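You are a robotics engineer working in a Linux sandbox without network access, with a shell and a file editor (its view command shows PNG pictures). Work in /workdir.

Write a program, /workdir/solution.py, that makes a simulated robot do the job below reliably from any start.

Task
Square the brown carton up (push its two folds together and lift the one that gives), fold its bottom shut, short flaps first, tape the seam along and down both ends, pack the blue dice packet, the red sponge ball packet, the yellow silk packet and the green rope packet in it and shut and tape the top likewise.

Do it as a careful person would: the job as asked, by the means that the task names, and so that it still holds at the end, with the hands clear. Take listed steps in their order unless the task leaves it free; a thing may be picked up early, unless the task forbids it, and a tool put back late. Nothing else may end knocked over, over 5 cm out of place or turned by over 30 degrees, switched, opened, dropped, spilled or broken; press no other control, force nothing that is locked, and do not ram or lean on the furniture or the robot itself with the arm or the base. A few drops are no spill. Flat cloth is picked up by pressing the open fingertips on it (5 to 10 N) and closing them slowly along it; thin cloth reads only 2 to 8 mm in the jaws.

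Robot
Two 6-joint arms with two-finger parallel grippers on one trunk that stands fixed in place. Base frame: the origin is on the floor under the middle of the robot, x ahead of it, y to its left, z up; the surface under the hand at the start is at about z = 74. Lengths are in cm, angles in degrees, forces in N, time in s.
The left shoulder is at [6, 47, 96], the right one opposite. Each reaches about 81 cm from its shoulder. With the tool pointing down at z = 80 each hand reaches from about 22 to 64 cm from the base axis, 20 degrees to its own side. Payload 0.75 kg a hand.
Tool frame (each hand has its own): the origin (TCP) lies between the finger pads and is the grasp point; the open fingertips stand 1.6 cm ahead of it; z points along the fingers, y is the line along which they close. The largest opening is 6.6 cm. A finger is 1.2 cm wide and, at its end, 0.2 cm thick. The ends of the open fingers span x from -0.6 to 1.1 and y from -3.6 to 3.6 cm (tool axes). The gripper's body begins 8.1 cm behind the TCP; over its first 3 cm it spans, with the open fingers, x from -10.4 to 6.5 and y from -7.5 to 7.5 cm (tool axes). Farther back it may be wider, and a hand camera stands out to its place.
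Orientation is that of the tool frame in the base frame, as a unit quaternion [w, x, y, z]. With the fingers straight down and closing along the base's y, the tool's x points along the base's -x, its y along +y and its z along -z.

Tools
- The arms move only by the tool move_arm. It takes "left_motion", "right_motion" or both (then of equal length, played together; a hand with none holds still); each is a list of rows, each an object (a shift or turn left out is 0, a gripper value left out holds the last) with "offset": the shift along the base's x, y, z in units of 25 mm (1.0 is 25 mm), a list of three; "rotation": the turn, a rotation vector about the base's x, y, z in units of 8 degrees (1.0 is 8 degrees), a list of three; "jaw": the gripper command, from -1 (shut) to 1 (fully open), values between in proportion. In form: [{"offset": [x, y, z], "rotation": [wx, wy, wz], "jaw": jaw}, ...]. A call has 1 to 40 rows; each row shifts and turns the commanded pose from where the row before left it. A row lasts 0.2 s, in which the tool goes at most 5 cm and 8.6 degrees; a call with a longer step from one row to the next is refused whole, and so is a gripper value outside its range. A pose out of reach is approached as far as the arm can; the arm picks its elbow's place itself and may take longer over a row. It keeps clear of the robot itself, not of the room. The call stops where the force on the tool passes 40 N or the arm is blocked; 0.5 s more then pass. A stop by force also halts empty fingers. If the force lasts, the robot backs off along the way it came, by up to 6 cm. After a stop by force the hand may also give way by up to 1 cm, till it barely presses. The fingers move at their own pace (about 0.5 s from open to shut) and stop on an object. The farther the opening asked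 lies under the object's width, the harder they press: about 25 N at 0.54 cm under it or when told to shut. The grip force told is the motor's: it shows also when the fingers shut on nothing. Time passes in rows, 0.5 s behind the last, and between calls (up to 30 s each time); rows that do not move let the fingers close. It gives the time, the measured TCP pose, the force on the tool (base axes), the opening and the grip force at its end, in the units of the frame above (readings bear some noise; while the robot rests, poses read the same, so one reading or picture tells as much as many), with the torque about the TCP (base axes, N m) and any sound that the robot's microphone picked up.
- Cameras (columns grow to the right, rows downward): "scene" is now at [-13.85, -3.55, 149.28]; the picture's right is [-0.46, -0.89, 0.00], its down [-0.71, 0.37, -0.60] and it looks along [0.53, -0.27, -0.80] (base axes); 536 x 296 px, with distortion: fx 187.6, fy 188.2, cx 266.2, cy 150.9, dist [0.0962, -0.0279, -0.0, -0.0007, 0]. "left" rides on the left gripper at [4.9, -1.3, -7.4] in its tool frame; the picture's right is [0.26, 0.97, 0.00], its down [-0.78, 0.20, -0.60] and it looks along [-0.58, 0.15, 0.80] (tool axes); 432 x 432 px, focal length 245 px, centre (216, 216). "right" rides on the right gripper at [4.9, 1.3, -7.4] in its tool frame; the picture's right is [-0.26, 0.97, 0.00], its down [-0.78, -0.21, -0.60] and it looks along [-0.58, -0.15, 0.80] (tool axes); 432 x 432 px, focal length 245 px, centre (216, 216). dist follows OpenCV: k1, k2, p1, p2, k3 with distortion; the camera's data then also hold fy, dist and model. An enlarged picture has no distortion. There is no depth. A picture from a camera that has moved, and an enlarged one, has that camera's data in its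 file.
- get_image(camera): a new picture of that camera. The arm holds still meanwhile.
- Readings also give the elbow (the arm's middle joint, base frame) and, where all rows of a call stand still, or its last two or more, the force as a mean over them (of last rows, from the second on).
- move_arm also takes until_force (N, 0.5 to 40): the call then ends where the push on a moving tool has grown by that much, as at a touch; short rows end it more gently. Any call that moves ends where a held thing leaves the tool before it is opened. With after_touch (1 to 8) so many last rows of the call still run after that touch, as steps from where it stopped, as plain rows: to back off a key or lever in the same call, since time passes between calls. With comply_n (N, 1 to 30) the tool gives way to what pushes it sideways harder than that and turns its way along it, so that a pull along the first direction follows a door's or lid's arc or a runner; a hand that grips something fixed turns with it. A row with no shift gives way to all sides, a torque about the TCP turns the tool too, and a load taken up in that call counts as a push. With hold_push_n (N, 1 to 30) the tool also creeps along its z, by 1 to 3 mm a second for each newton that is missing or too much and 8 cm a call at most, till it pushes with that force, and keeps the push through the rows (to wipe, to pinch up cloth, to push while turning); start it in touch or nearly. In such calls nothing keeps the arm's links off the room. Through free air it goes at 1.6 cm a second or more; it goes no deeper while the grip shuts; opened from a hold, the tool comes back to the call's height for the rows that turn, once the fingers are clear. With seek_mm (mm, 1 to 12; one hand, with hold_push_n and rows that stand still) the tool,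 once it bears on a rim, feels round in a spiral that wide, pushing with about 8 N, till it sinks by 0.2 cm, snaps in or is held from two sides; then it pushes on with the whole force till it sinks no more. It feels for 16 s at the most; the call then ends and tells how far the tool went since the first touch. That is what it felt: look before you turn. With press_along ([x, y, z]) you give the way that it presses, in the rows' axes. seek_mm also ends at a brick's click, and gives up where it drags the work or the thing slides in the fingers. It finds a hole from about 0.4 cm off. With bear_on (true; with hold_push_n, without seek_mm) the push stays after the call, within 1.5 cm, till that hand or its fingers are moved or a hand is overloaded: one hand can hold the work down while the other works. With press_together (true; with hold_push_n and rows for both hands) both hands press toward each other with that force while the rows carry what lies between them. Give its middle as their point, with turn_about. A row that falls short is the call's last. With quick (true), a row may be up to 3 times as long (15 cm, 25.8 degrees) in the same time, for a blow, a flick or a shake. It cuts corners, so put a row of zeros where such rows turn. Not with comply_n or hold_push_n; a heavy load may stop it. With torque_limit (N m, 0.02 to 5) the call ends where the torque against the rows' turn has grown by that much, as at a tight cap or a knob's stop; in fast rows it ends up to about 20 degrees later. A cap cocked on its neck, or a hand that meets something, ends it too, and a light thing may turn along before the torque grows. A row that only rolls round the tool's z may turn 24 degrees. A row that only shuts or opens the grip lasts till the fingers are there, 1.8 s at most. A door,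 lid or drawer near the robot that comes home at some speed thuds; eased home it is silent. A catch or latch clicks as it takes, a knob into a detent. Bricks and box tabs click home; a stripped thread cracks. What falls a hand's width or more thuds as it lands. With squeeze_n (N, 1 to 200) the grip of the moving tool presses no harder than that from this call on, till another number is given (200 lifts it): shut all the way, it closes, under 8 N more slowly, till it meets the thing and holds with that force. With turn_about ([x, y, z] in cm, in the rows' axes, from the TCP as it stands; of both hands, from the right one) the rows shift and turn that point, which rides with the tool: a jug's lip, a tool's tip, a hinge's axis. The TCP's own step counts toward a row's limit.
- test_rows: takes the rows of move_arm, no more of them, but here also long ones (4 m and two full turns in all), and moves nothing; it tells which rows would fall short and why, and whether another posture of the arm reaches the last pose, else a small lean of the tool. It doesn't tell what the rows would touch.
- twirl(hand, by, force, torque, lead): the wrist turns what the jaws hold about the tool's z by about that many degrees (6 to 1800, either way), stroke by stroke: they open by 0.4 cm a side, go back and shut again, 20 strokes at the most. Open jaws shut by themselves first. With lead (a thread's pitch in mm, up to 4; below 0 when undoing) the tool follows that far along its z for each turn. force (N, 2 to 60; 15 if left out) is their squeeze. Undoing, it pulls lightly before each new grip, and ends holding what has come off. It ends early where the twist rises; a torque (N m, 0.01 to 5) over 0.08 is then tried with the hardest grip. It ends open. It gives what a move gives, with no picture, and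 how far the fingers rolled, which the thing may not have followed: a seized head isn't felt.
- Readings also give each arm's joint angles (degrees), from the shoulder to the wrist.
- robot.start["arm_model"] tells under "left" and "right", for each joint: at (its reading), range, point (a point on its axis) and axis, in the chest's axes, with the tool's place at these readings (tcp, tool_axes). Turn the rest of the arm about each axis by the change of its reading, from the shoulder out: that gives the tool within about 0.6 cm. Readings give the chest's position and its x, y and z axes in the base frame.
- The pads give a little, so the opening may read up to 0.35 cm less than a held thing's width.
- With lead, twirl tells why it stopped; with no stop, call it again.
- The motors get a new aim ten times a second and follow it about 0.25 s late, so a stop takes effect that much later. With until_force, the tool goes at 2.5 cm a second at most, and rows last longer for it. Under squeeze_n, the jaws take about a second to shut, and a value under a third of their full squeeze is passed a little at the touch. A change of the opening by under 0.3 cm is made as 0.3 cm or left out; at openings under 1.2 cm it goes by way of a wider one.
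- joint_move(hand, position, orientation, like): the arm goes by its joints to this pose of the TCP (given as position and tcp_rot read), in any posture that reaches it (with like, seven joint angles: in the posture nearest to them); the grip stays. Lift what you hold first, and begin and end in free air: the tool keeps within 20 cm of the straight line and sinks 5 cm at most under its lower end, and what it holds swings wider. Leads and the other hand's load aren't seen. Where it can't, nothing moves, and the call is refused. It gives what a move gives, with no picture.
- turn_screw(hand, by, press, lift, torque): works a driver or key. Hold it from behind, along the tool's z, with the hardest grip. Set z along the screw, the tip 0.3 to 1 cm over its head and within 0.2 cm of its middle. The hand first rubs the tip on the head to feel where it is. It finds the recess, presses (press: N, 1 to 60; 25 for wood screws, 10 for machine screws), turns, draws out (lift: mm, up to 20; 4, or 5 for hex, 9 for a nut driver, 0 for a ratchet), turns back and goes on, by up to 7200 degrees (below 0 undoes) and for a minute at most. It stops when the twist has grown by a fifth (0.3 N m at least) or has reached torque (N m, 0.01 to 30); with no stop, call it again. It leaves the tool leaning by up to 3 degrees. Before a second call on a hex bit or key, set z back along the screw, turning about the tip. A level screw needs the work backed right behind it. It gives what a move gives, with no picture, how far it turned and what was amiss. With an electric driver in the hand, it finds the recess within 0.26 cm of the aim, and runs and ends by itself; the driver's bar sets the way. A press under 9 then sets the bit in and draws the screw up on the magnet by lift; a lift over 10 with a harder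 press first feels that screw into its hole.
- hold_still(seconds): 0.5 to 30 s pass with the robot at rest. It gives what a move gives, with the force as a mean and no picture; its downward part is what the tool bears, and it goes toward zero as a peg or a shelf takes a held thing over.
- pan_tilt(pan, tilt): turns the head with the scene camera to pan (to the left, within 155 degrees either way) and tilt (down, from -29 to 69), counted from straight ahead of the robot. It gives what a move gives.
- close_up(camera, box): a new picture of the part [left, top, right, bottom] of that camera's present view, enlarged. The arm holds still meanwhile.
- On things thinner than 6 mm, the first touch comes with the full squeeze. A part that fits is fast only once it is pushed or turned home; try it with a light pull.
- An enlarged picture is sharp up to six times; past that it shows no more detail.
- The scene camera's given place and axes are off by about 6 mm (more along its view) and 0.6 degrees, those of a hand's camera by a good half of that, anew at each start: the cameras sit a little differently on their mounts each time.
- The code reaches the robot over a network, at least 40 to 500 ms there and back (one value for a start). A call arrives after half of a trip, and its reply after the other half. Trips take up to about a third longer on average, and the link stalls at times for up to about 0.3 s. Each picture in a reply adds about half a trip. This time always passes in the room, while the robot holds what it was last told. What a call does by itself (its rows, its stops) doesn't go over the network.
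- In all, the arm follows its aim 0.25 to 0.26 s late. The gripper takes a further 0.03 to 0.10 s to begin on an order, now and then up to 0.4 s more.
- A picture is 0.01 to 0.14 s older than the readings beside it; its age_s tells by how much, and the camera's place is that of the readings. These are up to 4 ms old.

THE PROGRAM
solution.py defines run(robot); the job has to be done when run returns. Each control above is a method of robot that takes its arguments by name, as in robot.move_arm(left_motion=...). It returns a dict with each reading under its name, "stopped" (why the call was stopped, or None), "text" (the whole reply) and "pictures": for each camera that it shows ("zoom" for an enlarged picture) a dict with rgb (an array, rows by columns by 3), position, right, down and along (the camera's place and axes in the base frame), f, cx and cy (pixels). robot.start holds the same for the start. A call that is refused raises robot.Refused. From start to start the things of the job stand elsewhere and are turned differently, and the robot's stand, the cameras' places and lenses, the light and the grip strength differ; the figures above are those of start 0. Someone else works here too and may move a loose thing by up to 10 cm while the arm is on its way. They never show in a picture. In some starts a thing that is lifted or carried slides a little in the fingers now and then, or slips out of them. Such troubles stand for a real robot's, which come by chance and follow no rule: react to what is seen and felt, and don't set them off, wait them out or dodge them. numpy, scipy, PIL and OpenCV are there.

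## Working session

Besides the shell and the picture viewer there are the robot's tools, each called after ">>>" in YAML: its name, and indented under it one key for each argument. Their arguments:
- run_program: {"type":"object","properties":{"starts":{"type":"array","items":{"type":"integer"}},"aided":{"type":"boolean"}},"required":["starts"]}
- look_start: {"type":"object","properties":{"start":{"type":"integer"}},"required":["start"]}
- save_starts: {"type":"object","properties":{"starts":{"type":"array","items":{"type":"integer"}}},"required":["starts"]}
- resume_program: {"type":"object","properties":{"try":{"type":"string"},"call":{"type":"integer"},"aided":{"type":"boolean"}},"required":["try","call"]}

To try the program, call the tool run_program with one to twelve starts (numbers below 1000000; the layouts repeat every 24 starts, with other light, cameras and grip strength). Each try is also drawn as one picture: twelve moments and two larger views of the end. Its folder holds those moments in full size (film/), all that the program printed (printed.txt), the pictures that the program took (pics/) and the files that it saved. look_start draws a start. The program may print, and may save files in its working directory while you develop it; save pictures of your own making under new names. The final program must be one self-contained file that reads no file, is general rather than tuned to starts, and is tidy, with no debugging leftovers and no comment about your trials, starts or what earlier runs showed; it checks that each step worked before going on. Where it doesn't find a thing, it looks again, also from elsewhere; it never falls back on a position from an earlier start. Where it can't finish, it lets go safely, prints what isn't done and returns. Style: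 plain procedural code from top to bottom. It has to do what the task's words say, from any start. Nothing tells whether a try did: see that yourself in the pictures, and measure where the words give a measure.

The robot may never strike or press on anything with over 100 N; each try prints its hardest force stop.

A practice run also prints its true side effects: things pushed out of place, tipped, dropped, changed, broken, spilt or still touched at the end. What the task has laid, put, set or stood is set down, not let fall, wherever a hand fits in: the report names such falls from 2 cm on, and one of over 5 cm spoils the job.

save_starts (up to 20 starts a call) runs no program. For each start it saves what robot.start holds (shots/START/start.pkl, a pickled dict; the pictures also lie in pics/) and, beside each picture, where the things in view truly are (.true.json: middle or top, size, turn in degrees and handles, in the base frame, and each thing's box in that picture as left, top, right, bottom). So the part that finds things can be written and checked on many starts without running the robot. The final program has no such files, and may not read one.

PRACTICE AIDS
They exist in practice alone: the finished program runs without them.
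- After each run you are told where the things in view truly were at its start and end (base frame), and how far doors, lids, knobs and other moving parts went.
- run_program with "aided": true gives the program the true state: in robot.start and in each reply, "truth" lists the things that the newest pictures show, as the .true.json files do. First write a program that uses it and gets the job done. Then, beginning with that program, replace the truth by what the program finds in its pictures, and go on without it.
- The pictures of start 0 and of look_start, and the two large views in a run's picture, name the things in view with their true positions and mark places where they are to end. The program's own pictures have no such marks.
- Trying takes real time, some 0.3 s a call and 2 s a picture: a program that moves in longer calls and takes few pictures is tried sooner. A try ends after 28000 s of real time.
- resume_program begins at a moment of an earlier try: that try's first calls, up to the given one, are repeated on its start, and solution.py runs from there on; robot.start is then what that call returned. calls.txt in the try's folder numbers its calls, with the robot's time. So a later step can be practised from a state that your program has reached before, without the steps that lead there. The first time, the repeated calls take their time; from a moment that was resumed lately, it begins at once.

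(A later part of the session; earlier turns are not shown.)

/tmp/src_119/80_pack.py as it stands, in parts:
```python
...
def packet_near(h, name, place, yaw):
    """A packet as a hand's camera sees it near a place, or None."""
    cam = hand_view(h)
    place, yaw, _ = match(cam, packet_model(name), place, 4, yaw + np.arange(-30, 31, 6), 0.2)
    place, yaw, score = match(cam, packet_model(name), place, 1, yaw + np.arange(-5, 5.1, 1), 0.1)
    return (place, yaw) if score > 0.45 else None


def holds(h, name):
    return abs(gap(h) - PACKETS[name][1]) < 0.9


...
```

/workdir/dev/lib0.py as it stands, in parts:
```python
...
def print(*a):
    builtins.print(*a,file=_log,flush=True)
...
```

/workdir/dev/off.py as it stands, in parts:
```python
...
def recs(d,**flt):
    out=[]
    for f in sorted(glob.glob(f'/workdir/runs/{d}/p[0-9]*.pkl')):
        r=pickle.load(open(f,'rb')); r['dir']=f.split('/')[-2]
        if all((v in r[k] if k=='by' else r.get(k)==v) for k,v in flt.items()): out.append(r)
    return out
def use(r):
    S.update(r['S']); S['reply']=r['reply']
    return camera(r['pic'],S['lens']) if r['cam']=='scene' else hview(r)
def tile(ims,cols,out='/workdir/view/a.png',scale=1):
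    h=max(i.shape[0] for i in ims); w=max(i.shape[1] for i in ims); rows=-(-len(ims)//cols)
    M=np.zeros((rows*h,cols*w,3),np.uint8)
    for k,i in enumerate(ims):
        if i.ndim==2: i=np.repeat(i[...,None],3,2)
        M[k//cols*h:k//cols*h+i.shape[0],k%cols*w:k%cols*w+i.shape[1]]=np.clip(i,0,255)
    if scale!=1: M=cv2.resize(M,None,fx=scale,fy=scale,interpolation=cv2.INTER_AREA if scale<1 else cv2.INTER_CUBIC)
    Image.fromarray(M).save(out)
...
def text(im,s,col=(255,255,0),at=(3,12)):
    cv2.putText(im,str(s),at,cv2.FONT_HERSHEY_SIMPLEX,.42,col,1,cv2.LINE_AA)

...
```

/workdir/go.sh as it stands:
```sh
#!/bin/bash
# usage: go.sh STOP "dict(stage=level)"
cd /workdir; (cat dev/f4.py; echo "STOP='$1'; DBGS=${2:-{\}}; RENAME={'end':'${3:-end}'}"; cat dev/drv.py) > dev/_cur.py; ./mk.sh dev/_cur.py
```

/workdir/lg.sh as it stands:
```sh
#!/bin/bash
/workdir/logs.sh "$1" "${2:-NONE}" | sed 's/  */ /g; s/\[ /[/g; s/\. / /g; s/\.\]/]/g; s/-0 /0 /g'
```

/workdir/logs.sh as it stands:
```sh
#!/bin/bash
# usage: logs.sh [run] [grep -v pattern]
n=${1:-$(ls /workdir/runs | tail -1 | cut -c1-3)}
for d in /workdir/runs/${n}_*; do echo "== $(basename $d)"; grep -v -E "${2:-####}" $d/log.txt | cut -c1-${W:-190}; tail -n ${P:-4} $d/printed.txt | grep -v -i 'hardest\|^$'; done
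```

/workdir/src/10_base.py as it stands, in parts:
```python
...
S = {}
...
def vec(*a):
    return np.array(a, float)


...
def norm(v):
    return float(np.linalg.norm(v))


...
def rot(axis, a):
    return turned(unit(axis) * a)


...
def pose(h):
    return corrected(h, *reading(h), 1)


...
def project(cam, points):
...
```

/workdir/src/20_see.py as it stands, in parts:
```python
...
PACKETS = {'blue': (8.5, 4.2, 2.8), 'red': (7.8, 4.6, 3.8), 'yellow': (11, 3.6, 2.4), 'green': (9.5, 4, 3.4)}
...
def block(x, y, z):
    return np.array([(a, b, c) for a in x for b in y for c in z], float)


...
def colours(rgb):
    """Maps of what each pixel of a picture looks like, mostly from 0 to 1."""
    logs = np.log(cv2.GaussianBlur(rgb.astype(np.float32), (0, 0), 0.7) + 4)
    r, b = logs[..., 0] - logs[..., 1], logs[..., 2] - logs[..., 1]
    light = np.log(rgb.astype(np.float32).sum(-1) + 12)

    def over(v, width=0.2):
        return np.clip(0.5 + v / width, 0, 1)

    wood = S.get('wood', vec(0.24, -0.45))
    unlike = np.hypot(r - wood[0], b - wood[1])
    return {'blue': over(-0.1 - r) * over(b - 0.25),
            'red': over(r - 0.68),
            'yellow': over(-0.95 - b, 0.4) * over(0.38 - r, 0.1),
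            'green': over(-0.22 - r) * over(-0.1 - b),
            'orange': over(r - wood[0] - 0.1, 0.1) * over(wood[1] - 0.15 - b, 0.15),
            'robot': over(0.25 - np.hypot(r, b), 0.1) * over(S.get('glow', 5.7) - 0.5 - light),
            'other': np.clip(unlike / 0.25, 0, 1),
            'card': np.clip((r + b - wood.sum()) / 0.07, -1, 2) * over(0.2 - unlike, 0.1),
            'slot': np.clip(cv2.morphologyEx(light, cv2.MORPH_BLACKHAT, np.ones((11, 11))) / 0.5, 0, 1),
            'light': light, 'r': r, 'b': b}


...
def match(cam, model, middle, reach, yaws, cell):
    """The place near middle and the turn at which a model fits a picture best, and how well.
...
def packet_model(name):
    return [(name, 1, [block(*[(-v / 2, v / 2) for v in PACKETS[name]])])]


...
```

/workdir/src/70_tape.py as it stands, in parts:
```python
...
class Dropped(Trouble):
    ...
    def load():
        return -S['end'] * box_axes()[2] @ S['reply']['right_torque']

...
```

```bash
cd /workdir && ./lg.sh "" "^\[[0-9]*\] *A " | cut -c1-170
```

```text
== 122_start7
[654] 121_start7 flip 0.35
[680] >> heard: thud
[689] box [39.5 -15.9 84.3] -6 fit 0.88 err [-0.3 0.4] 1 skew 1/1 [-3 2 1 1] [0 0 1 1]
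[689] #### ck flare t=1104.2
[707] box [40.1 -14.3 84.3] -7 fit 0.87 err [-0.2 0.1] 0 skew 1/1 [-2 1 -27 -24] [-2 0 -27 -26]
[707] #### ck pack t=1134.0
[727] box [42 -23.5 84.3] -86 fit 0.78 err [-0.2 0.3] 1 skew 1/1 [1 1 -27 -20] [0 0 -26 -20]
[729] green [38.6 8.1 76.3] 86 err [-0.4 0 ] 0
[731] left sees green NOT FOUND
[735] green [38.6 8.1 76.3] 86 err [-0.4 0 ] 0
[737] left sees green NOT FOUND
[741] green [38.6 8.1 76.3] 86 err [-0.4 0 ] 0
[743] left sees green NOT FOUND
[747] green [38.6 8.1 76.3] 86 err [-0.4 0 ] 0
[749] left sees green NOT FOUND
[753] green [38.6 8.1 76.3] 86 err [-0.4 0 ] 0
[755] left sees green NOT FOUND
[759] green [38.6 8.1 76.3] 86 err [-0.4 0 ] 0
[761] left sees green NOT FOUND
[765] green [38.6 8.1 76.3] 86 err [-0.4 0 ] 0
[767] left sees green NOT FOUND
[771] green [38.6 8.1 76.3] 86 err [-0.4 0 ] 0
[773] left sees green NOT FOUND
[775] TROUBLE I cannot get the green packet into the box
```

```bash
cd /workdir && cat dev/off.py dev/lastp.py dev/tl.py; python3 dev/tl.py '122*' 728 737 3 0.9
```

```text
# offline helpers
import sys,glob,pickle,os,io
sys.path.insert(0,'/workdir/dev')
for _f in sorted(glob.glob('/workdir/src/*.py')): exec(compile(open(_f).read(),_f,'exec'))
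np.set_printoptions(precision=2,suppress=True,linewidth=200)
from PIL import Image
def recs(d,**flt):
    out=[]
    for f in sorted(glob.glob(f'/workdir/runs/{d}/p[0-9]*.pkl')):
        r=pickle.load(open(f,'rb')); r['dir']=f.split('/')[-2]
        if all((v in r[k] if k=='by' else r.get(k)==v) for k,v in flt.items()): out.append(r)
    return out
def use(r):
    S.update(r['S']); S['reply']=r['reply']
    return camera(r['pic'],S['lens']) if r['cam']=='scene' else hview(r)
def tile(ims,cols,out='/workdir/view/a.png',scale=1):
    h=max(i.shape[0] for i in ims); w=max(i.shape[1] for i in ims); rows=-(-len(ims)//cols)
    M=np.zeros((rows*h,cols*w,3),np.uint8)
    for k,i in enumerate(ims):
        if i.ndim==2: i=np.repeat(i[...,None],3,2)
        M[k//cols*h:k//cols*h+i.shape[0],k%cols*w:k%cols*w+i.shape[1]]=np.clip(i,0,255)
    if scale!=1: M=cv2.resize(M,None,fx=scale,fy=scale,interpolation=cv2.INTER_AREA if scale<1 else cv2.INTER_CUBIC)
    Image.fromarray(M).save(out)
def line(im,cam,P,col=(0,255,0),closed=False,k=1):
    uv=project(cam,np.array(P))*k+(k-1)/2
    cv2.polylines(im,[np.round(uv*16).astype(np.int32)],closed,col,1,cv2.LINE_AA,4)
def text(im,s,col=(255,255,0),at=(3,12)):
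    cv2.putText(im,str(s),at,cv2.FONT_HERSHEY_SIMPLEX,.42,col,1,cv2.LINE_AA)

def offcal(R):
    global look_at
    keep=look_at; views=[]
    for r in R:
        h=r['tag'] if r['tag'] in HANDS else None
        if 'sight' in r['by']: h=min(HANDS,key=lambda h:abs(r['reply'][h+'_position'][2]-89))
        if h:
            cam=use(r); look_at=lambda *a:cam; views.append(sight(h))
    look_at=keep
    return fit_errors(views)

def tgun(r):
    g = r['T']['red tape gun']; G = vec(*g['centre']); d = G - vec(*g['handles'][0]); y = -pose('right')[1][:, 1]
    n = unit(np.cross(d, y)); gx = rot(n, -np.degrees(np.arctan2(1.8, 9.3))) @ unit(d); gy = np.cross(n, gx)
    return G, np.column_stack([gx, gy, n])

def tgun2(r):
    g = r['T']['red tape gun']; G = vec(*g['centre']); d = unit(G - vec(*g['handles'][0])); n0 = tgun(r)[1][:, 2]
    n = min((rot(d, a) @ n0 for a in np.arange(-25, 25, 0.25)), key=lambda n: abs(n[2] - cosd(g['tilt'])))
    gx = rot(n, -np.degrees(np.arctan2(1.8, 9.3))) @ d
    return G, np.column_stack([gx, np.cross(n, gx), n])

def hview(r):
    global call
    keep=call; call=lambda *a,**k:{'pictures':{r['cam']:r['pic']}}
    try: return hand_view(r['cam']) if 'offsets' in S else r['pic']
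    finally: call=keep
import sys
exec(open('/workdir/dev/off.py').read())
# usage: lastp.py run 'fn1,fn2' cols [scale]
ims=[]
for d in sorted(glob.glob('/workdir/runs/'+sys.argv[1])):
  for r in recs(d.split('/')[-1]):
    if any(k in r['by'] for k in sys.argv[2].split(',')) and 'see_box' not in r['by'] and 'find_box' not in r['by']:
        im=r['pic']['rgb'].copy(); text(im,f"{r['dir']} {r['n']}"); ims.append(im)
tile(ims,int(sys.argv[3]),scale=float(sys.argv[4]) if len(sys.argv)>4 else 1); print(len(ims))
import sys
exec(open('/workdir/dev/off.py').read())
# usage: tl.py run first last cols [scale]
R=[r for r in recs(sys.argv[1]) if int(sys.argv[2])<=r['n']<=int(sys.argv[3])]
ims=[]
for r in R:
    im=r['pic']['rgb'].copy(); text(im,f"{r['dir']} {r['n']} {r['by'][1] if len(r['by'])>1 else ''} {r['by'][2] if len(r['by'])>2 else ''}"); ims.append(im)
tile(ims,int(sys.argv[4]),scale=float(sys.argv[5]) if len(sys.argv)>5 else 1)
print(len(ims), ims[0].shape)
6 (294, 536, 3)
```

View /workdir/view/a.png

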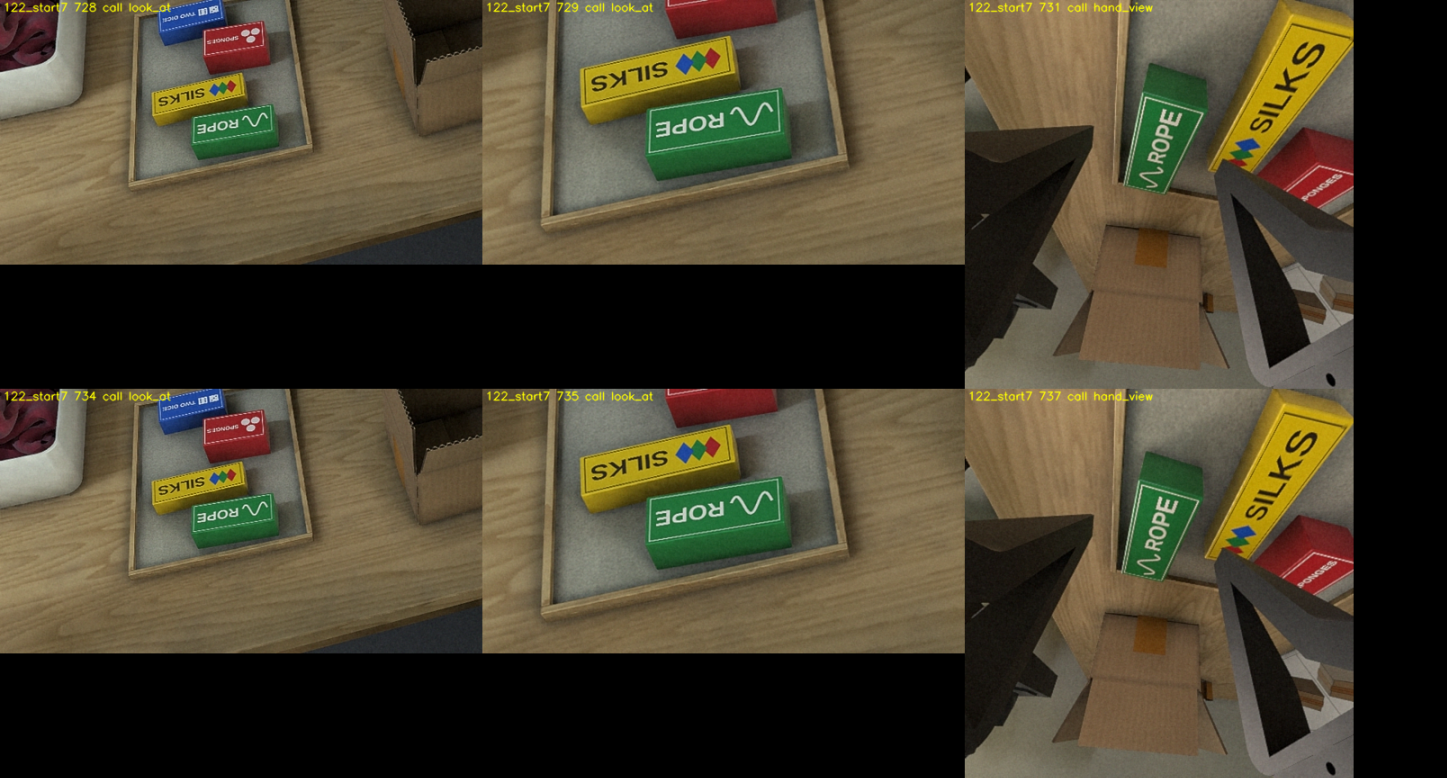

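```bash
cd /workdir && cat > dev/pk.py <<'E'
exec(open('/workdir/dev/off.py').read())
import json
# colour statistics of packets in all cameras of the saved starts
rows={}
for d in sorted(glob.glob('shots/*'),key=lambda s:int(s.split('/')[1])):
    st=pickle.load(open(d+'/start.pkl','rb'))
    for cam,pic in st['pictures'].items():
        f=glob.glob(d+f'/pics/*{cam}*.true.json')
        if not f: continue
        T=json.load(open(f[0])); T=T if isinstance(T,list) else T.get('things',T)
        m=colours(pic['rgb'])
        for t in T:
            if 'packet' in t['name'] and 'box' in t:
                l,tp,r,b=[int(v) for v in t['box']]; n=t['name'].split()[0]
                R=m['r'][max(tp,0):b,max(l,0):r].ravel(); B=m['b'][max(tp,0):b,max(l,0):r].ravel()
                if len(R)<150: continue
                key={'blue':B-R,'red':R,'green':-R-B/2,'yellow':-B}[n]
                sel=key>np.percentile(key,80)
                rows.setdefault((n,cam=='scene'),[]).append((np.median(R[sel]),np.median(B[sel])))
for k,v in sorted(rows.items()):
    v=np.array(v); print(k,len(v),'r',np.percentile(v[:,0],[0,10,50,90,100]),'b',np.percentile(v[:,1],[0,10,50,90,100]))
r=[r for r in recs('122*') if r['n']==731][0]; cam=use(r); m=colours(cam['rgb'])
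print(m['r'][75:90,215:240].mean(),m['b'][75:90,215:240].mean(), m['green'][75:90,215:240].mean())
t=r['T']['green rope packet']; print(match(cam,packet_model('green'),vec(*t['centre']),4,t['yaw']+np.arange(-30,31,6),0.2),t['centre'])
tile([cam['rgb'],m['green']*255],2)
E
python3 dev/pk.py; ls shots | wc -l
```

```text
('blue', False) 31 r [-1.22 -0.91 -0.66 -0.4  -0.15] b [0.38 0.59 0.71 0.76 0.85]
('blue', True) 24 r [-0.56 -0.55 -0.48 -0.41 -0.33] b [0.46 0.54 0.59 0.61 0.63]
('green', False) 25 r [-1.38 -1.27 -0.83 -0.66 -0.54] b [-0.96 -0.78 -0.69 -0.6  -0.55]
('green', True) 23 r [-0.86 -0.75 -0.67 -0.63 -0.62] b [-0.75 -0.62 -0.57 -0.52 -0.47]
('red', False) 25 r [1.12 1.16 1.4  1.57 1.85] b [-0.18 -0.12  0.02  0.13  0.2 ]
('red', True) 24 r [0.95 1.02 1.13 1.2  1.39] b [-0.06 -0.05 -0.01  0.03  0.07]
('yellow', False) 25 r [0.11 0.13 0.19 0.25 0.4 ] b [-2.75 -2.34 -1.73 -1.41 -1.33]
('yellow', True) 24 r [0.12 0.16 0.2  0.24 0.28] b [-1.93 -1.66 -1.53 -1.4  -0.93]
-0.5265763 -0.49855432 0.8878938
(array([39. ,  8.5, 76.3]), 92.0, 0.4821943938732147) [39.0, 8.1, 76.3]
24
```

View /workdir/view/a.png

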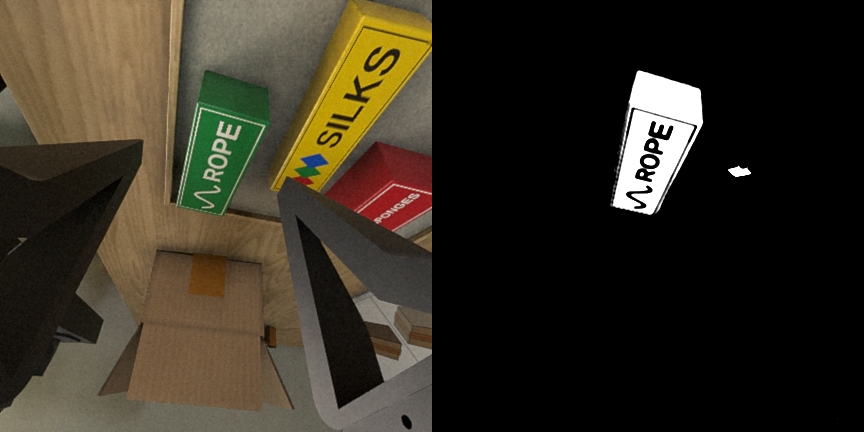

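```bash
cd /workdir && python3 - <<'E'
p='src/20_see.py'; s=open(p).read()
s=s.replace("""    wood = S.get('wood', vec(0.24, -0.45))
""","""    def unprinted(v):
        return cv2.morphologyEx(v, cv2.MORPH_CLOSE, cv2.getStructuringElement(cv2.MORPH_ELLIPSE, (11, 11)))

    wood = S.get('wood', vec(0.24, -0.45))
""")
s=s.replace("""    return {'blue': over(-0.1 - r) * over(b - 0.25),
            'red': over(r - 0.68),
            'yellow': over(-0.95 - b, 0.4) * over(0.38 - r, 0.1),
            'green': over(-0.22 - r) * over(-0.1 - b),
""","""    return {'blue packet': unprinted(over(b - r - 0.4)),
            'red packet': unprinted(over(r + b - 0.35) * over(r - 0.3)),
            'yellow packet': unprinted(over(-0.95 - b, 0.4) * over(0.38 - r, 0.1)),
            'green packet': unprinted(over(-0.22 - r) * over(-0.1 - b)),
            'red': over(r - 0.68),
""")
s=s.replace("return [(name, 1, [block(*[(-v / 2, v / 2) for v in PACKETS[name]])])]","return [(name + ' packet', 1, [block(*[(-v / 2, v / 2) for v in PACKETS[name]])])]")
open(p,'w').write(s)
E
cat > dev/pk2.py <<'E'
exec(open('/workdir/dev/off.py').read())
ims=[]
for d in sorted(glob.glob('runs/*')):
    if int(d[5:8])<85: continue
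    last=None
    for f in sorted(glob.glob(d+'/p[0-9]*.pkl')):
        if os.path.getsize(f)<5e5: continue
        r=pickle.load(open(f,'rb'))
        if 'packet_near' not in r['by']: continue
        cam=use(r); p,R=pose(r['cam'])
        k=min((k for k in r['T'] if 'packet' in k),key=lambda k:norm(np.cross(vec(*r['T'][k]['centre'])-p,R[:,2]))); t=r['T'][k]; n=k.split()[0]
        if (n,round(p[2])) ==last: continue
        last=n,round(p[2])
        c=vec(*t['centre']); pl,y,_=match(cam,packet_model(n),c+vec(.5,.5,0),4,t['yaw']+np.arange(-30,31,6),0.2); pl,y,s=match(cam,packet_model(n),pl,1,y+np.arange(-5,5.1),0.1)
        print(d[5:],r['n'],r['cam'][0],n,(pl-c)[:2].round(1),round(y-t['yaw']),round(s,2))
        if s<0.7: im=cam['rgb'].copy(); text(im,f"{d[5:]} {r['n']}"); ims+=[im,colours(cam['rgb'])[n+' packet']*255]
if ims: tile(ims[:16],4,scale=0.7)
E
python3 dev/pk2.py | tail -70
```

```text
102_start4 710 l green [0.1 0.7] 1 0.76
102_start4 714 l green [0.4 0.6] 1 0.69
102_start4 734 r green [0.1 0.1] 0 0.66
102_start4 738 r green [ 0.2 -0.1] 0 0.7
102_start4 760 l red [0.3 0.5] 1 0.68
102_start4 764 l red [0.2 0.5] 1 0.6
102_start4 784 r red [0.1 0.1] 0 0.79
102_start4 788 r red [ 0.1 -0. ] 1 0.77
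102_start4 810 l yellow [-2.4  0.7] 2 0.47
102_start4 820 l yellow [0.5 0.7] 0 0.87
102_start4 840 r yellow [ 0.1 -0. ] 1 0.51
102_start4 844 r yellow [ 0.1 -0.1] 1 0.57
102_start4 866 l blue [0.5 0.7] 0 0.82
102_start4 870 l blue [0.6 0.8] 0 0.72
102_start4 890 r blue [0.1 0.1] 0 0.69
102_start4 894 r blue [ 0.1 -0. ] 0 0.7
117_start4 735 l green [0.1 0.7] 1 0.77
117_start4 739 l green [0.4 0.7] 2 0.7
117_start4 759 r green [ 0.1 -0. ] 1 0.67
117_start4 763 r green [ 0.1 -0. ] 1 0.7
117_start4 783 l yellow [0.4 0.7] 1 0.81
117_start4 787 l yellow [0.4 0.8] 1 0.89
117_start4 807 r yellow [0.1 0. ] 1 0.53
117_start4 811 r yellow [0.2 0. ] 3 0.61
117_start4 817 r yellow [ 0.3 -0.1] 0 0.6
117_start4 821 r yellow [ 0.3 -0.2] 0 0.6
117_start4 842 l red [0.3 0.6] -1 0.92
117_start4 846 l red [0.1 0.6] -1 0.71
117_start4 866 r red [ 0.1 -0. ] 1 0.77
117_start4 870 r red [ 0.2 -0. ] 0 0.73
117_start4 892 l blue [0.4 0.7] 0 0.88
117_start4 896 l blue [0.5 0.8] 1 0.73
117_start4 916 r blue [0.2 0. ] 0 0.68
117_start4 920 r blue [ 0.1 -0. ] 0 0.73
122_start7 731 l green [-0.6  0.5] -1 0.48
122_start7 755 l green [-0.7  0.5] -2 0.49
122_start7 761 l green [-0.6  0.5] -2 0.49
122_start7 773 l green [0.  0.4] 2 0.48
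```

```bash
cd /workdir && cat > dev/pk3.py <<'E'
exec(open('/workdir/dev/off.py').read())
ims=[]
for d,n,name in (('122*',731,'green'),('117*',807,'yellow'),('102*',810,'yellow')):
    r=[r for r in recs(d) if r['n']==n][0]; cam=use(r); t=[t for k,t in r['T'].items() if k.startswith(name) and 'packet' in k][0]; c=vec(*t['centre'])
    im=cam['rgb'].copy(); m=np.repeat((colours(im)[name+' packet']*200).astype(np.uint8)[...,None],3,2).copy()
    pl,y,_=match(cam,packet_model(name),c+vec(.5,.5,0),4,t['yaw']+np.arange(-30,31,6),0.2); pl,y,s=match(cam,packet_model(name),pl,1,y+np.arange(-5,5.1),0.1)
    P=pl+packet_model(name)[0][2][0]@rot(Z,y).T; uv=cv2.convexHull(project(cam,P).astype(np.int32)); cv2.polylines(m,[uv],True,(255,0,0),1)
    print(pose(r['cam'])[0],c,t.get('size'), S['offsets'][r['cam']])
    ims+=[im,m]
tile(ims[0::2]+ims[1::2],3)
E
python3 dev/pk3.py; grep cal runs/115_start7/log.txt | head
```

```text
[38.6  13.18 83.52] [39.   8.1 76.3] [9.5, 4.0, 3.4] [ 1.34  0.12  0.48 -2.89  0.72  0.53]
[29.79 -0.07 83.46] [29.5  0.3 75.2] [11.0, 3.6, 2.4] [ 0.28 -0.36 -0.46  1.21 -0.95 -1.94]
[45.28 17.99 83.02] [47.  11.7 75.8] [11.0, 3.6, 2.4] [-0.18 -0.22 -0.28  2.6   2.22  0.24]
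[55] cal [ 1.3  0.1  0.5 -2.9  0.7  0.5 -0.1  0.7 -0.1  0.8 -0.2  1.   0.4 -0.7 -0.5  0.3  0.3 -0.3] 0.25
[290]   STOP row 5 (right hand): the held thing left the tool; the commanded pose is now the call move
```

View /workdir/view/a.png

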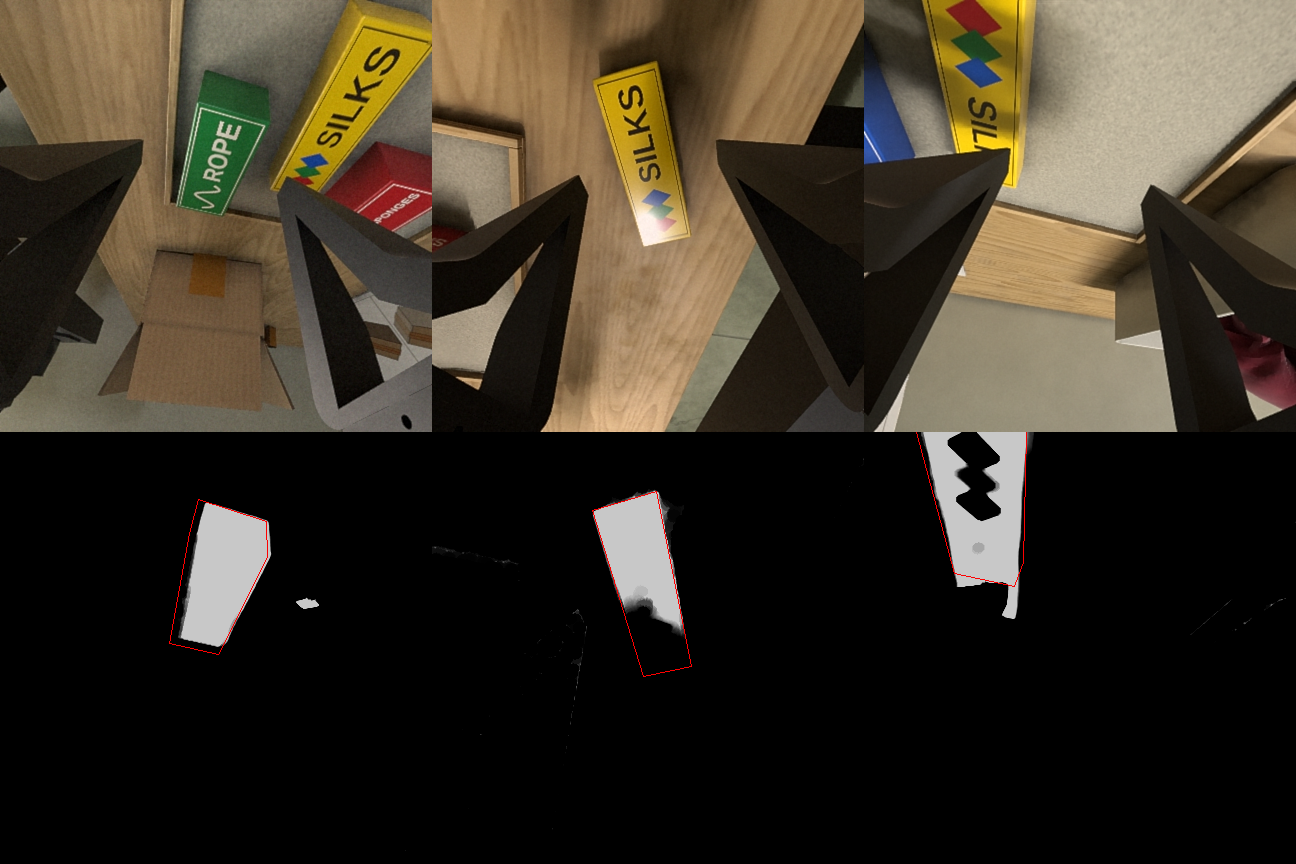

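```bash
cd /workdir && python3 - <<'E'
p='src/80_pack.py'; s=open(p).read()
old=s[s.index("    place, yaw, _ = match(cam, packet_model(name), place, 4,"):s.index("def holds(h, name):")]
new='''    place, yaw, _ = match(cam, packet_model(name), place, 4, yaw + np.arange(-30, 31, 6), 0.25)
    place, yaw, score = match(cam, packet_model(name), place, 1, yaw + np.arange(-5, 5.1, 1), 0.16)
    return (place, yaw) if score > 0.3 else None


'''
s=s.replace(old,new); open(p,'w').write(s)
E
cat > dev/pk4.py <<'E'
exec(open('/workdir/dev/off.py').read())
import json
# scene search for packets on recorded survey pictures
for d in sorted(glob.glob('runs/*')):
    if int(d[5:8])<95: continue
    R=[pickle.load(open(f,'rb')) for f in sorted(glob.glob(d+'/p00[0-9][0-9].pkl'))]
    R=[r for r in R if 'find_packet' in r['by']]
    out=[]
    for k,n in enumerate(PACKETS):
        if len(R)<8: continue
        r=R[2*k]; cam=use(r); t=[t for kk,t in r['T'].items() if kk.startswith(n) and 'packet' in kk][0]; c=vec(*t['centre'])
        pl,y,s=match(cam,packet_model(n),vec(46,10,c[2]),(24,26),range(0,180,12),0.4)
        cam=use(R[2*k+1]); pl2,y,s2=match(cam,packet_model(n),pl,2,y+np.arange(-9,10,1.5),0.12)
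        out.append(f"{n[0]} {norm(pl-c):.1f} {s:.2f}/{norm(pl2-c):.1f} {s2:.2f}")
    if out: print(d[5:],*out,sep=' | ')
E
python3 dev/pk4.py | tail -24; ./go.sh end "{}"
```

```text
102_start0 | b 0.3 0.64/0.2 0.68 | r 0.4 0.67/0.2 0.67 | y 0.4 0.63/0.3 0.58 | g 0.2 0.80/0.2 0.70
102_start21 | b 0.8 0.72/0.6 0.71 | r 0.8 0.84/0.6 0.83 | y 0.9 0.74/0.4 0.62 | g 0.7 0.84/0.7 0.64
102_start4 | b 0.8 0.82/0.8 0.87 | r 1.0 0.80/0.7 0.69 | y 1.3 0.76/0.9 0.58 | g 1.0 0.87/0.8 0.79
102_start7 | b 0.9 0.76/1.0 0.61 | r 0.8 0.85/0.6 0.76 | y 0.5 0.69/0.8 0.57 | g 0.6 0.81/0.5 0.82
115_start4 | b 0.8 0.81/0.8 0.87 | r 1.0 0.82/0.8 0.69 | y 1.3 0.76/0.9 0.58 | g 1.0 0.88/0.8 0.78
115_start7 | b 0.6 0.75/1.0 0.60 | r 0.6 0.85/0.6 0.76 | y 0.5 0.69/0.8 0.58 | g 0.6 0.81/0.5 0.82
built
```

>>> resume_program:
  try: "122_start7"
  call: 707
  aided: true

```text
start 7: the program ran to its end; ended at 2127 s after 567 calls; force stops 0; side effects: none; picture: runs/123_start7/film.png
truly, at the start (base frame, cm): brown carton middle [43.0, -17.0, 74.2], turned -90.0 degrees; blue dice packet middle [58.5, 12.1, 76.0], turned 92.0 degrees; brown carton inside top [38.5, -17.0, 81.8], turned -90.0 degrees; red sponge ball packet middle [51.8, 6.7, 76.5], turned 87.0 degrees; yellow silk packet middle [45.3, 11.9, 75.8], turned 91.0 degrees; green rope packet middle [39.0, 8.1, 76.3], turned 86.0 degrees; stock tray middle [48.9, 9.8, 74.6], turned 89.0 degrees; brown carton front bottom flap middle [34.1, -17.0, 74.2], turned to 0.0 degrees (shut 90.0, open 0.0); brown carton left bottom flap middle [34.5, -13.5, 74.8], turned to 0.0 degrees (shut 90.0, open 0.0); brown carton back bottom flap middle [34.1, -32.0, 75.1], turned to 0.0 degrees (shut 90.0, open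 0.0); brown carton left wall middle [43.0, -13.5, 74.8], turned to 2.0 degrees (shut 90.0, open 0.0); brown carton back wall middle [43.0, -32.0, 75.1], turned to 178.0 degrees (shut 90.0, open 0.0); brown carton left top flap middle [51.5, -13.5, 74.8], turned to 0.0 degrees (shut 90.0, open 0.0); brown carton front top flap middle [51.9, -17.0, 74.2], turned to 0.0 degrees (shut 90.0, open 0.0); brown carton back top flap middle [51.9, -32.0, 75.1], turned to 0.0 degrees (shut 90.0, open 0.0)
truly, at the end (base frame, cm): blue dice packet middle [46.6, -10.5, 76.1], turned 177.0 degrees; red tape gun middle [52.1, -52.8, 76.9], turned 5.0 degrees
truly, parts that move: brown carton front bottom flap turns from 90 (shut) to 0 (open) degrees: 0 at the start, 0 to 90.1 on the way, 90 at the end; brown carton left bottom flap turns from 90 (shut) to 0 (open) degrees: 0 at the start, 0 to 95.7 on the way, 89.7 at the end; brown carton back bottom flap turns from 90 (shut) to 0 (open) degrees: 0 at the start, 0 to 90.6 on the way, 90 at the end; brown carton left wall turns from 90 (shut) to 0 (open) degrees: 2 at the start, 2 to 91.5 on the way, 91.3 at the end; brown carton back wall turns from 90 (shut) to 0 (open) degrees: 178 at the start, 88.5 to 178 on the way, 88.7 at the end; brown carton left top flap turns from 90 (shut) to 0 (open) degrees: 0 at the start, -0.2 to 146.5 on the way, 90.1 at the end; brown carton front top flap turns from 90 (shut) to 0 (open) degrees: 0 at the start, -54.6 to 90.3 on the way, 89.7 at the end; brown carton back top flap turns from 90 (shut) to 0 (open) degrees: 0 at the start, -26.4 to 90.3 on the way, 90.3 at the end
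```

```bash
cd /workdir && ./lg.sh "" "^\[[0-9]*\] *A " | cut -c1-170
```

```text
== 123_start7
[707] 122_start7 pack 0.10
[727] box [42.1 -23.4 84.3] -87 fit 0.79 err [-0.2 0.4] 0 skew 1/1 [1 1 -27 -20] [0 0 -26 -20]
[729] green [38.6 8.1 76.3] 86 err [-0.4 0 ] 0
[731] left sees green [38.4 8.5 76.3] 84 err [-0.6 0.4] -2
[735] left sees green [38.5 8.5 76.3] 85 err [-0.5 0.4] -1
[753] green [29.6 -2 75.7] 118 err [-0.4 0.1] 1
[755] right sees green [29.7 -2.1 75.7] 117 err [-0.3 0 ] 0
[759] right sees green [29.9 -2.3 75.7] 118 err [-0.1 -0.2] 1
[779] yellow [44.5 11.8 75.8] 91 err [-0.8 -0.1] 0
[781] left sees yellow [44.9 12.3 75.8] 94 err [-0.4 0.4] 3
[785] left sees yellow [45.1 11.9 75.8] 90 err [-0.2 0 ] -1
[803] yellow [29.6 -2.2 75.2] 113 err [-0.5 0.1] 0
[805] right sees yellow [29.8 -2.4 75.2] 114 err [-0.3 -0.1] 1
[809] right sees yellow [30.3 -3.5 75.2] 113 err [0.2 -1.2] 0
[829] red [51.2 6.9 76.5] 88 err [-0.6 0.2] 1
[831] left sees red [51.5 7.3 76.5] 86 err [-0.3 0.6] -1
[835] left sees red [51.2 7.3 76.5] 86 err [-0.6 0.6] -1
[853] red [29.9 -2.3 75.9] 115 err [-0.4 -0.1] -1
[855] right sees red [30 -2.4 75.9] 118 err [-0.3 -0.2] 2
[859] right sees red [30.2 -2.5 75.9] 116 err [-0.1 -0.3] 0
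[879] blue [57.7 12.2 76 ] 95 err [-0.8 0.1] 3
[881] left sees blue [58 12.7 76 ] 95 err [-0.5 0.6] 3
[885] left sees blue [58.3 12.7 76 ] 92 err [-0.2 0.6] 0
[903] blue [29.8 -2.4 75.4] 114 err [-0.4 0.1] 0
[905] right sees blue [29.8 -2.6 75.4] 114 err [-0.4 -0.1] 0
[909] right sees blue [30.1 -2.9 75.4] 115 err [-0.1 -0.4] 1
[928] box [41.7 -23.5 84.3] -86 fit 0.83 err [-0.4 0.3] 1 skew 2/1 [1 1 -29 -22] [0 0 -26 -23]
[928] T blue dice packet [39.0, -29.4, 76.1] yaw=94.0 tilt=1
[928] T red sponge ball packet [45.2, -17.5, 76.7] yaw=-91.0 tilt=1
[928] T yellow silk packet [45.8, -27.9, 76.0] yaw=93.0 tilt=1
[928] T green rope packet [38.3, -18.6, 76.4] yaw=-87.0 tilt=1
[928] #### ck short2 t=1494.8
[948] box [41 -16.3 84.3] -88 fit 1.01 err [-0.3 0.3] 1 skew 2/1 [1 0 -31 -21] [0 0 -26 -20]
[969] box [40.6 -16.4 84.3] -88 fit 0.94 err [-0.4 0.2] 1 skew 2/1 [52 54 -32 -21] [52 54 -26 -20]
[969] #### ck tuck2 t=1556.6
[989] box [41.2 -15.8 84.3] -13 fit 0.83 err [-0.2 0.3] 0 skew 2/2 [53 54 -24 -20] [52 52 -24 -20]
[1016] box [39.8 -16.4 84.3] -11 fit 0.97 err [-0.4 0.3] 0 skew 2/2 [87 76 -24 -20] [89 81 -24 -20]
[1016] #### ck long2 t=1672.7
[1052] box [41.3 -10.5 84.3] -8 fit 0.31 err [-0.7 0.2] 0 skew 1/1 [90 90 91 90] [89 86 54 -32]
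[1053] box [41.2 -10.5 84.3] -8 fit 0.30 err [-0.7 0.2] 0 skew 1/1 [90 90 91 90] [89 86 54 -32]
[1054] MOVED blue dice packet [46.9 -14.9 76.2] [47.1, -13.1, 76.1] hand 17 ['let_up', 'shift', 'move', 'call']
[1054] MOVED yellow silk packet [46.7 -8 75.9] [46.1, -6.2, 76.0] hand 18 ['let_up', 'shift', 'move', 'call']
[1058] box [41 -9.1 84.3] -1 fit 0.71 err [-0.4 0.4] 1 skew 3/3 [90 77 40 -8] [90 77 40 -7]
[1059] box [41.1 -9.1 84.3] -1 fit 0.75 err [-0.4 0.4] 1 skew 2/2 [87 78 40 -9] [87 78 40 -7]
[1094] box [40.6 -6.6 84.3] -4 fit 0.45 err [-0.7 0.1] 0 skew 1/1 [90 90 95 91] [90 90 83 90]
[1094] #### ck tape2 t=1795.4
[1095] box [40.6 -6.6 84.3] -4 fit 0.47 err [-0.7 0.1] 0 skew 1/1 [90 90 94 91] [90 90 83 90]
[1097] gun [51.4 -51.1 76.9] 8 err [-0.3 1 ] 0
[1101] score 0.62
[1101] gun near [52.3 -51.6 76.9] 9 err [0.6 0.5] 1
[1113] seat [49.5 -0.3 -0.4 -1.2] 51 true tilt 103 est 77.9
[1117] seat [50.1 -0.4 -0.3 -1.4] 94 true tilt 95 est 85.0
[1136] wall 1 -6:0.1 -6:0.0 -6:0.3 -6:0.5R -6:0.5 -6:0.7 -6:0.7 -6:0.8 -6:1.2 -5:1.4 -4:1.4R -3:1.2 -2:1.0R -2:0.8 -1:0.8 push 3.0
[1141] seat [49.6 -0.9 -0.4 -0.7] 71 true tilt 89 est 88.9
[1165] seat [49.2 -0.8 -0.4 -0.4] 65 true tilt 90 est 89.9
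[1176] >> heard: snap
[1192] box [41 -6.6 84.3] -4 fit 0.74 err [-0.2 0.1] 0 skew 4/4 [90 90 91 90] [90 90 91 90]
[1193] taped [79 79 80 78 77 81 79 81 76 78 80 82 81 76 79 79]
[1193] is_taped (1, True) True
[1197] >> right row 2 (row 2: joint 6 at its end ; short by 0.7 cm and 0.0 degrees)
[1198] taped [78 53 48 44 42 40 40 42 45 43 45 48 51 55 52]
[1198] is_taped (1, False) True
[1199] taped [0 0 -1 1 2 2 1 0 1 8 57 89 91 93 92]
[1199] is_taped (-1, False) False
[1210] box [40.9 -6.5 84.3] -4 fit 0.66 err [-0.4 0.1] 0 skew 4/1 [90 90 91 90] [90 90 89 90]
[1212] gun [51.6 -51.2 76.9] 7 err [-0.3 0.9] -1
[1216] score 0.59
[1216] gun near [52 -52 76.9] 6 err [0.1 0.1] -2
[1228] seat [84.4 -1.9 0.1 0.8] 83 true tilt 88 est 88.1
[1232] seat [83.9 -1.7 -0.1 0.6] 52 true tilt 89 est 87.9
[1253] wall -1 -6:-0.1 -6:-0.1 -6:-0.1 -6:0.1 -6:0.2 -6:0.3 -6:0.3 -6:0.3 -6:0.4 -6:0.7R -6:1.1 -5:1.3 -4:0.9R -3:1.0 -2:1.0R -2:1.5 -1:0.9R push 4.4
[1255] >> heard: snap
[1258] >> right row 14 (row 14: the arm is stretched; short by 1.9 cm and 2.0 degrees)
[1271] box [40.7 -6.5 84.3] -3 fit 0.74 err [-0.5 0.1] 1 skew 2/2 [90 90 89 90] [90 90 89 90]
[1272] taped [91 88 90 88 86 85 84 85 92 89 87 89 86 89 88]
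[1272] is_taped (-1, False) True
[1272] #### ck home t=2123.8
[1274] gun [51.9 -51.8 76.9] 5 err [-0.2 1 ] 0
[1274] #### ck end t=2123.8
```

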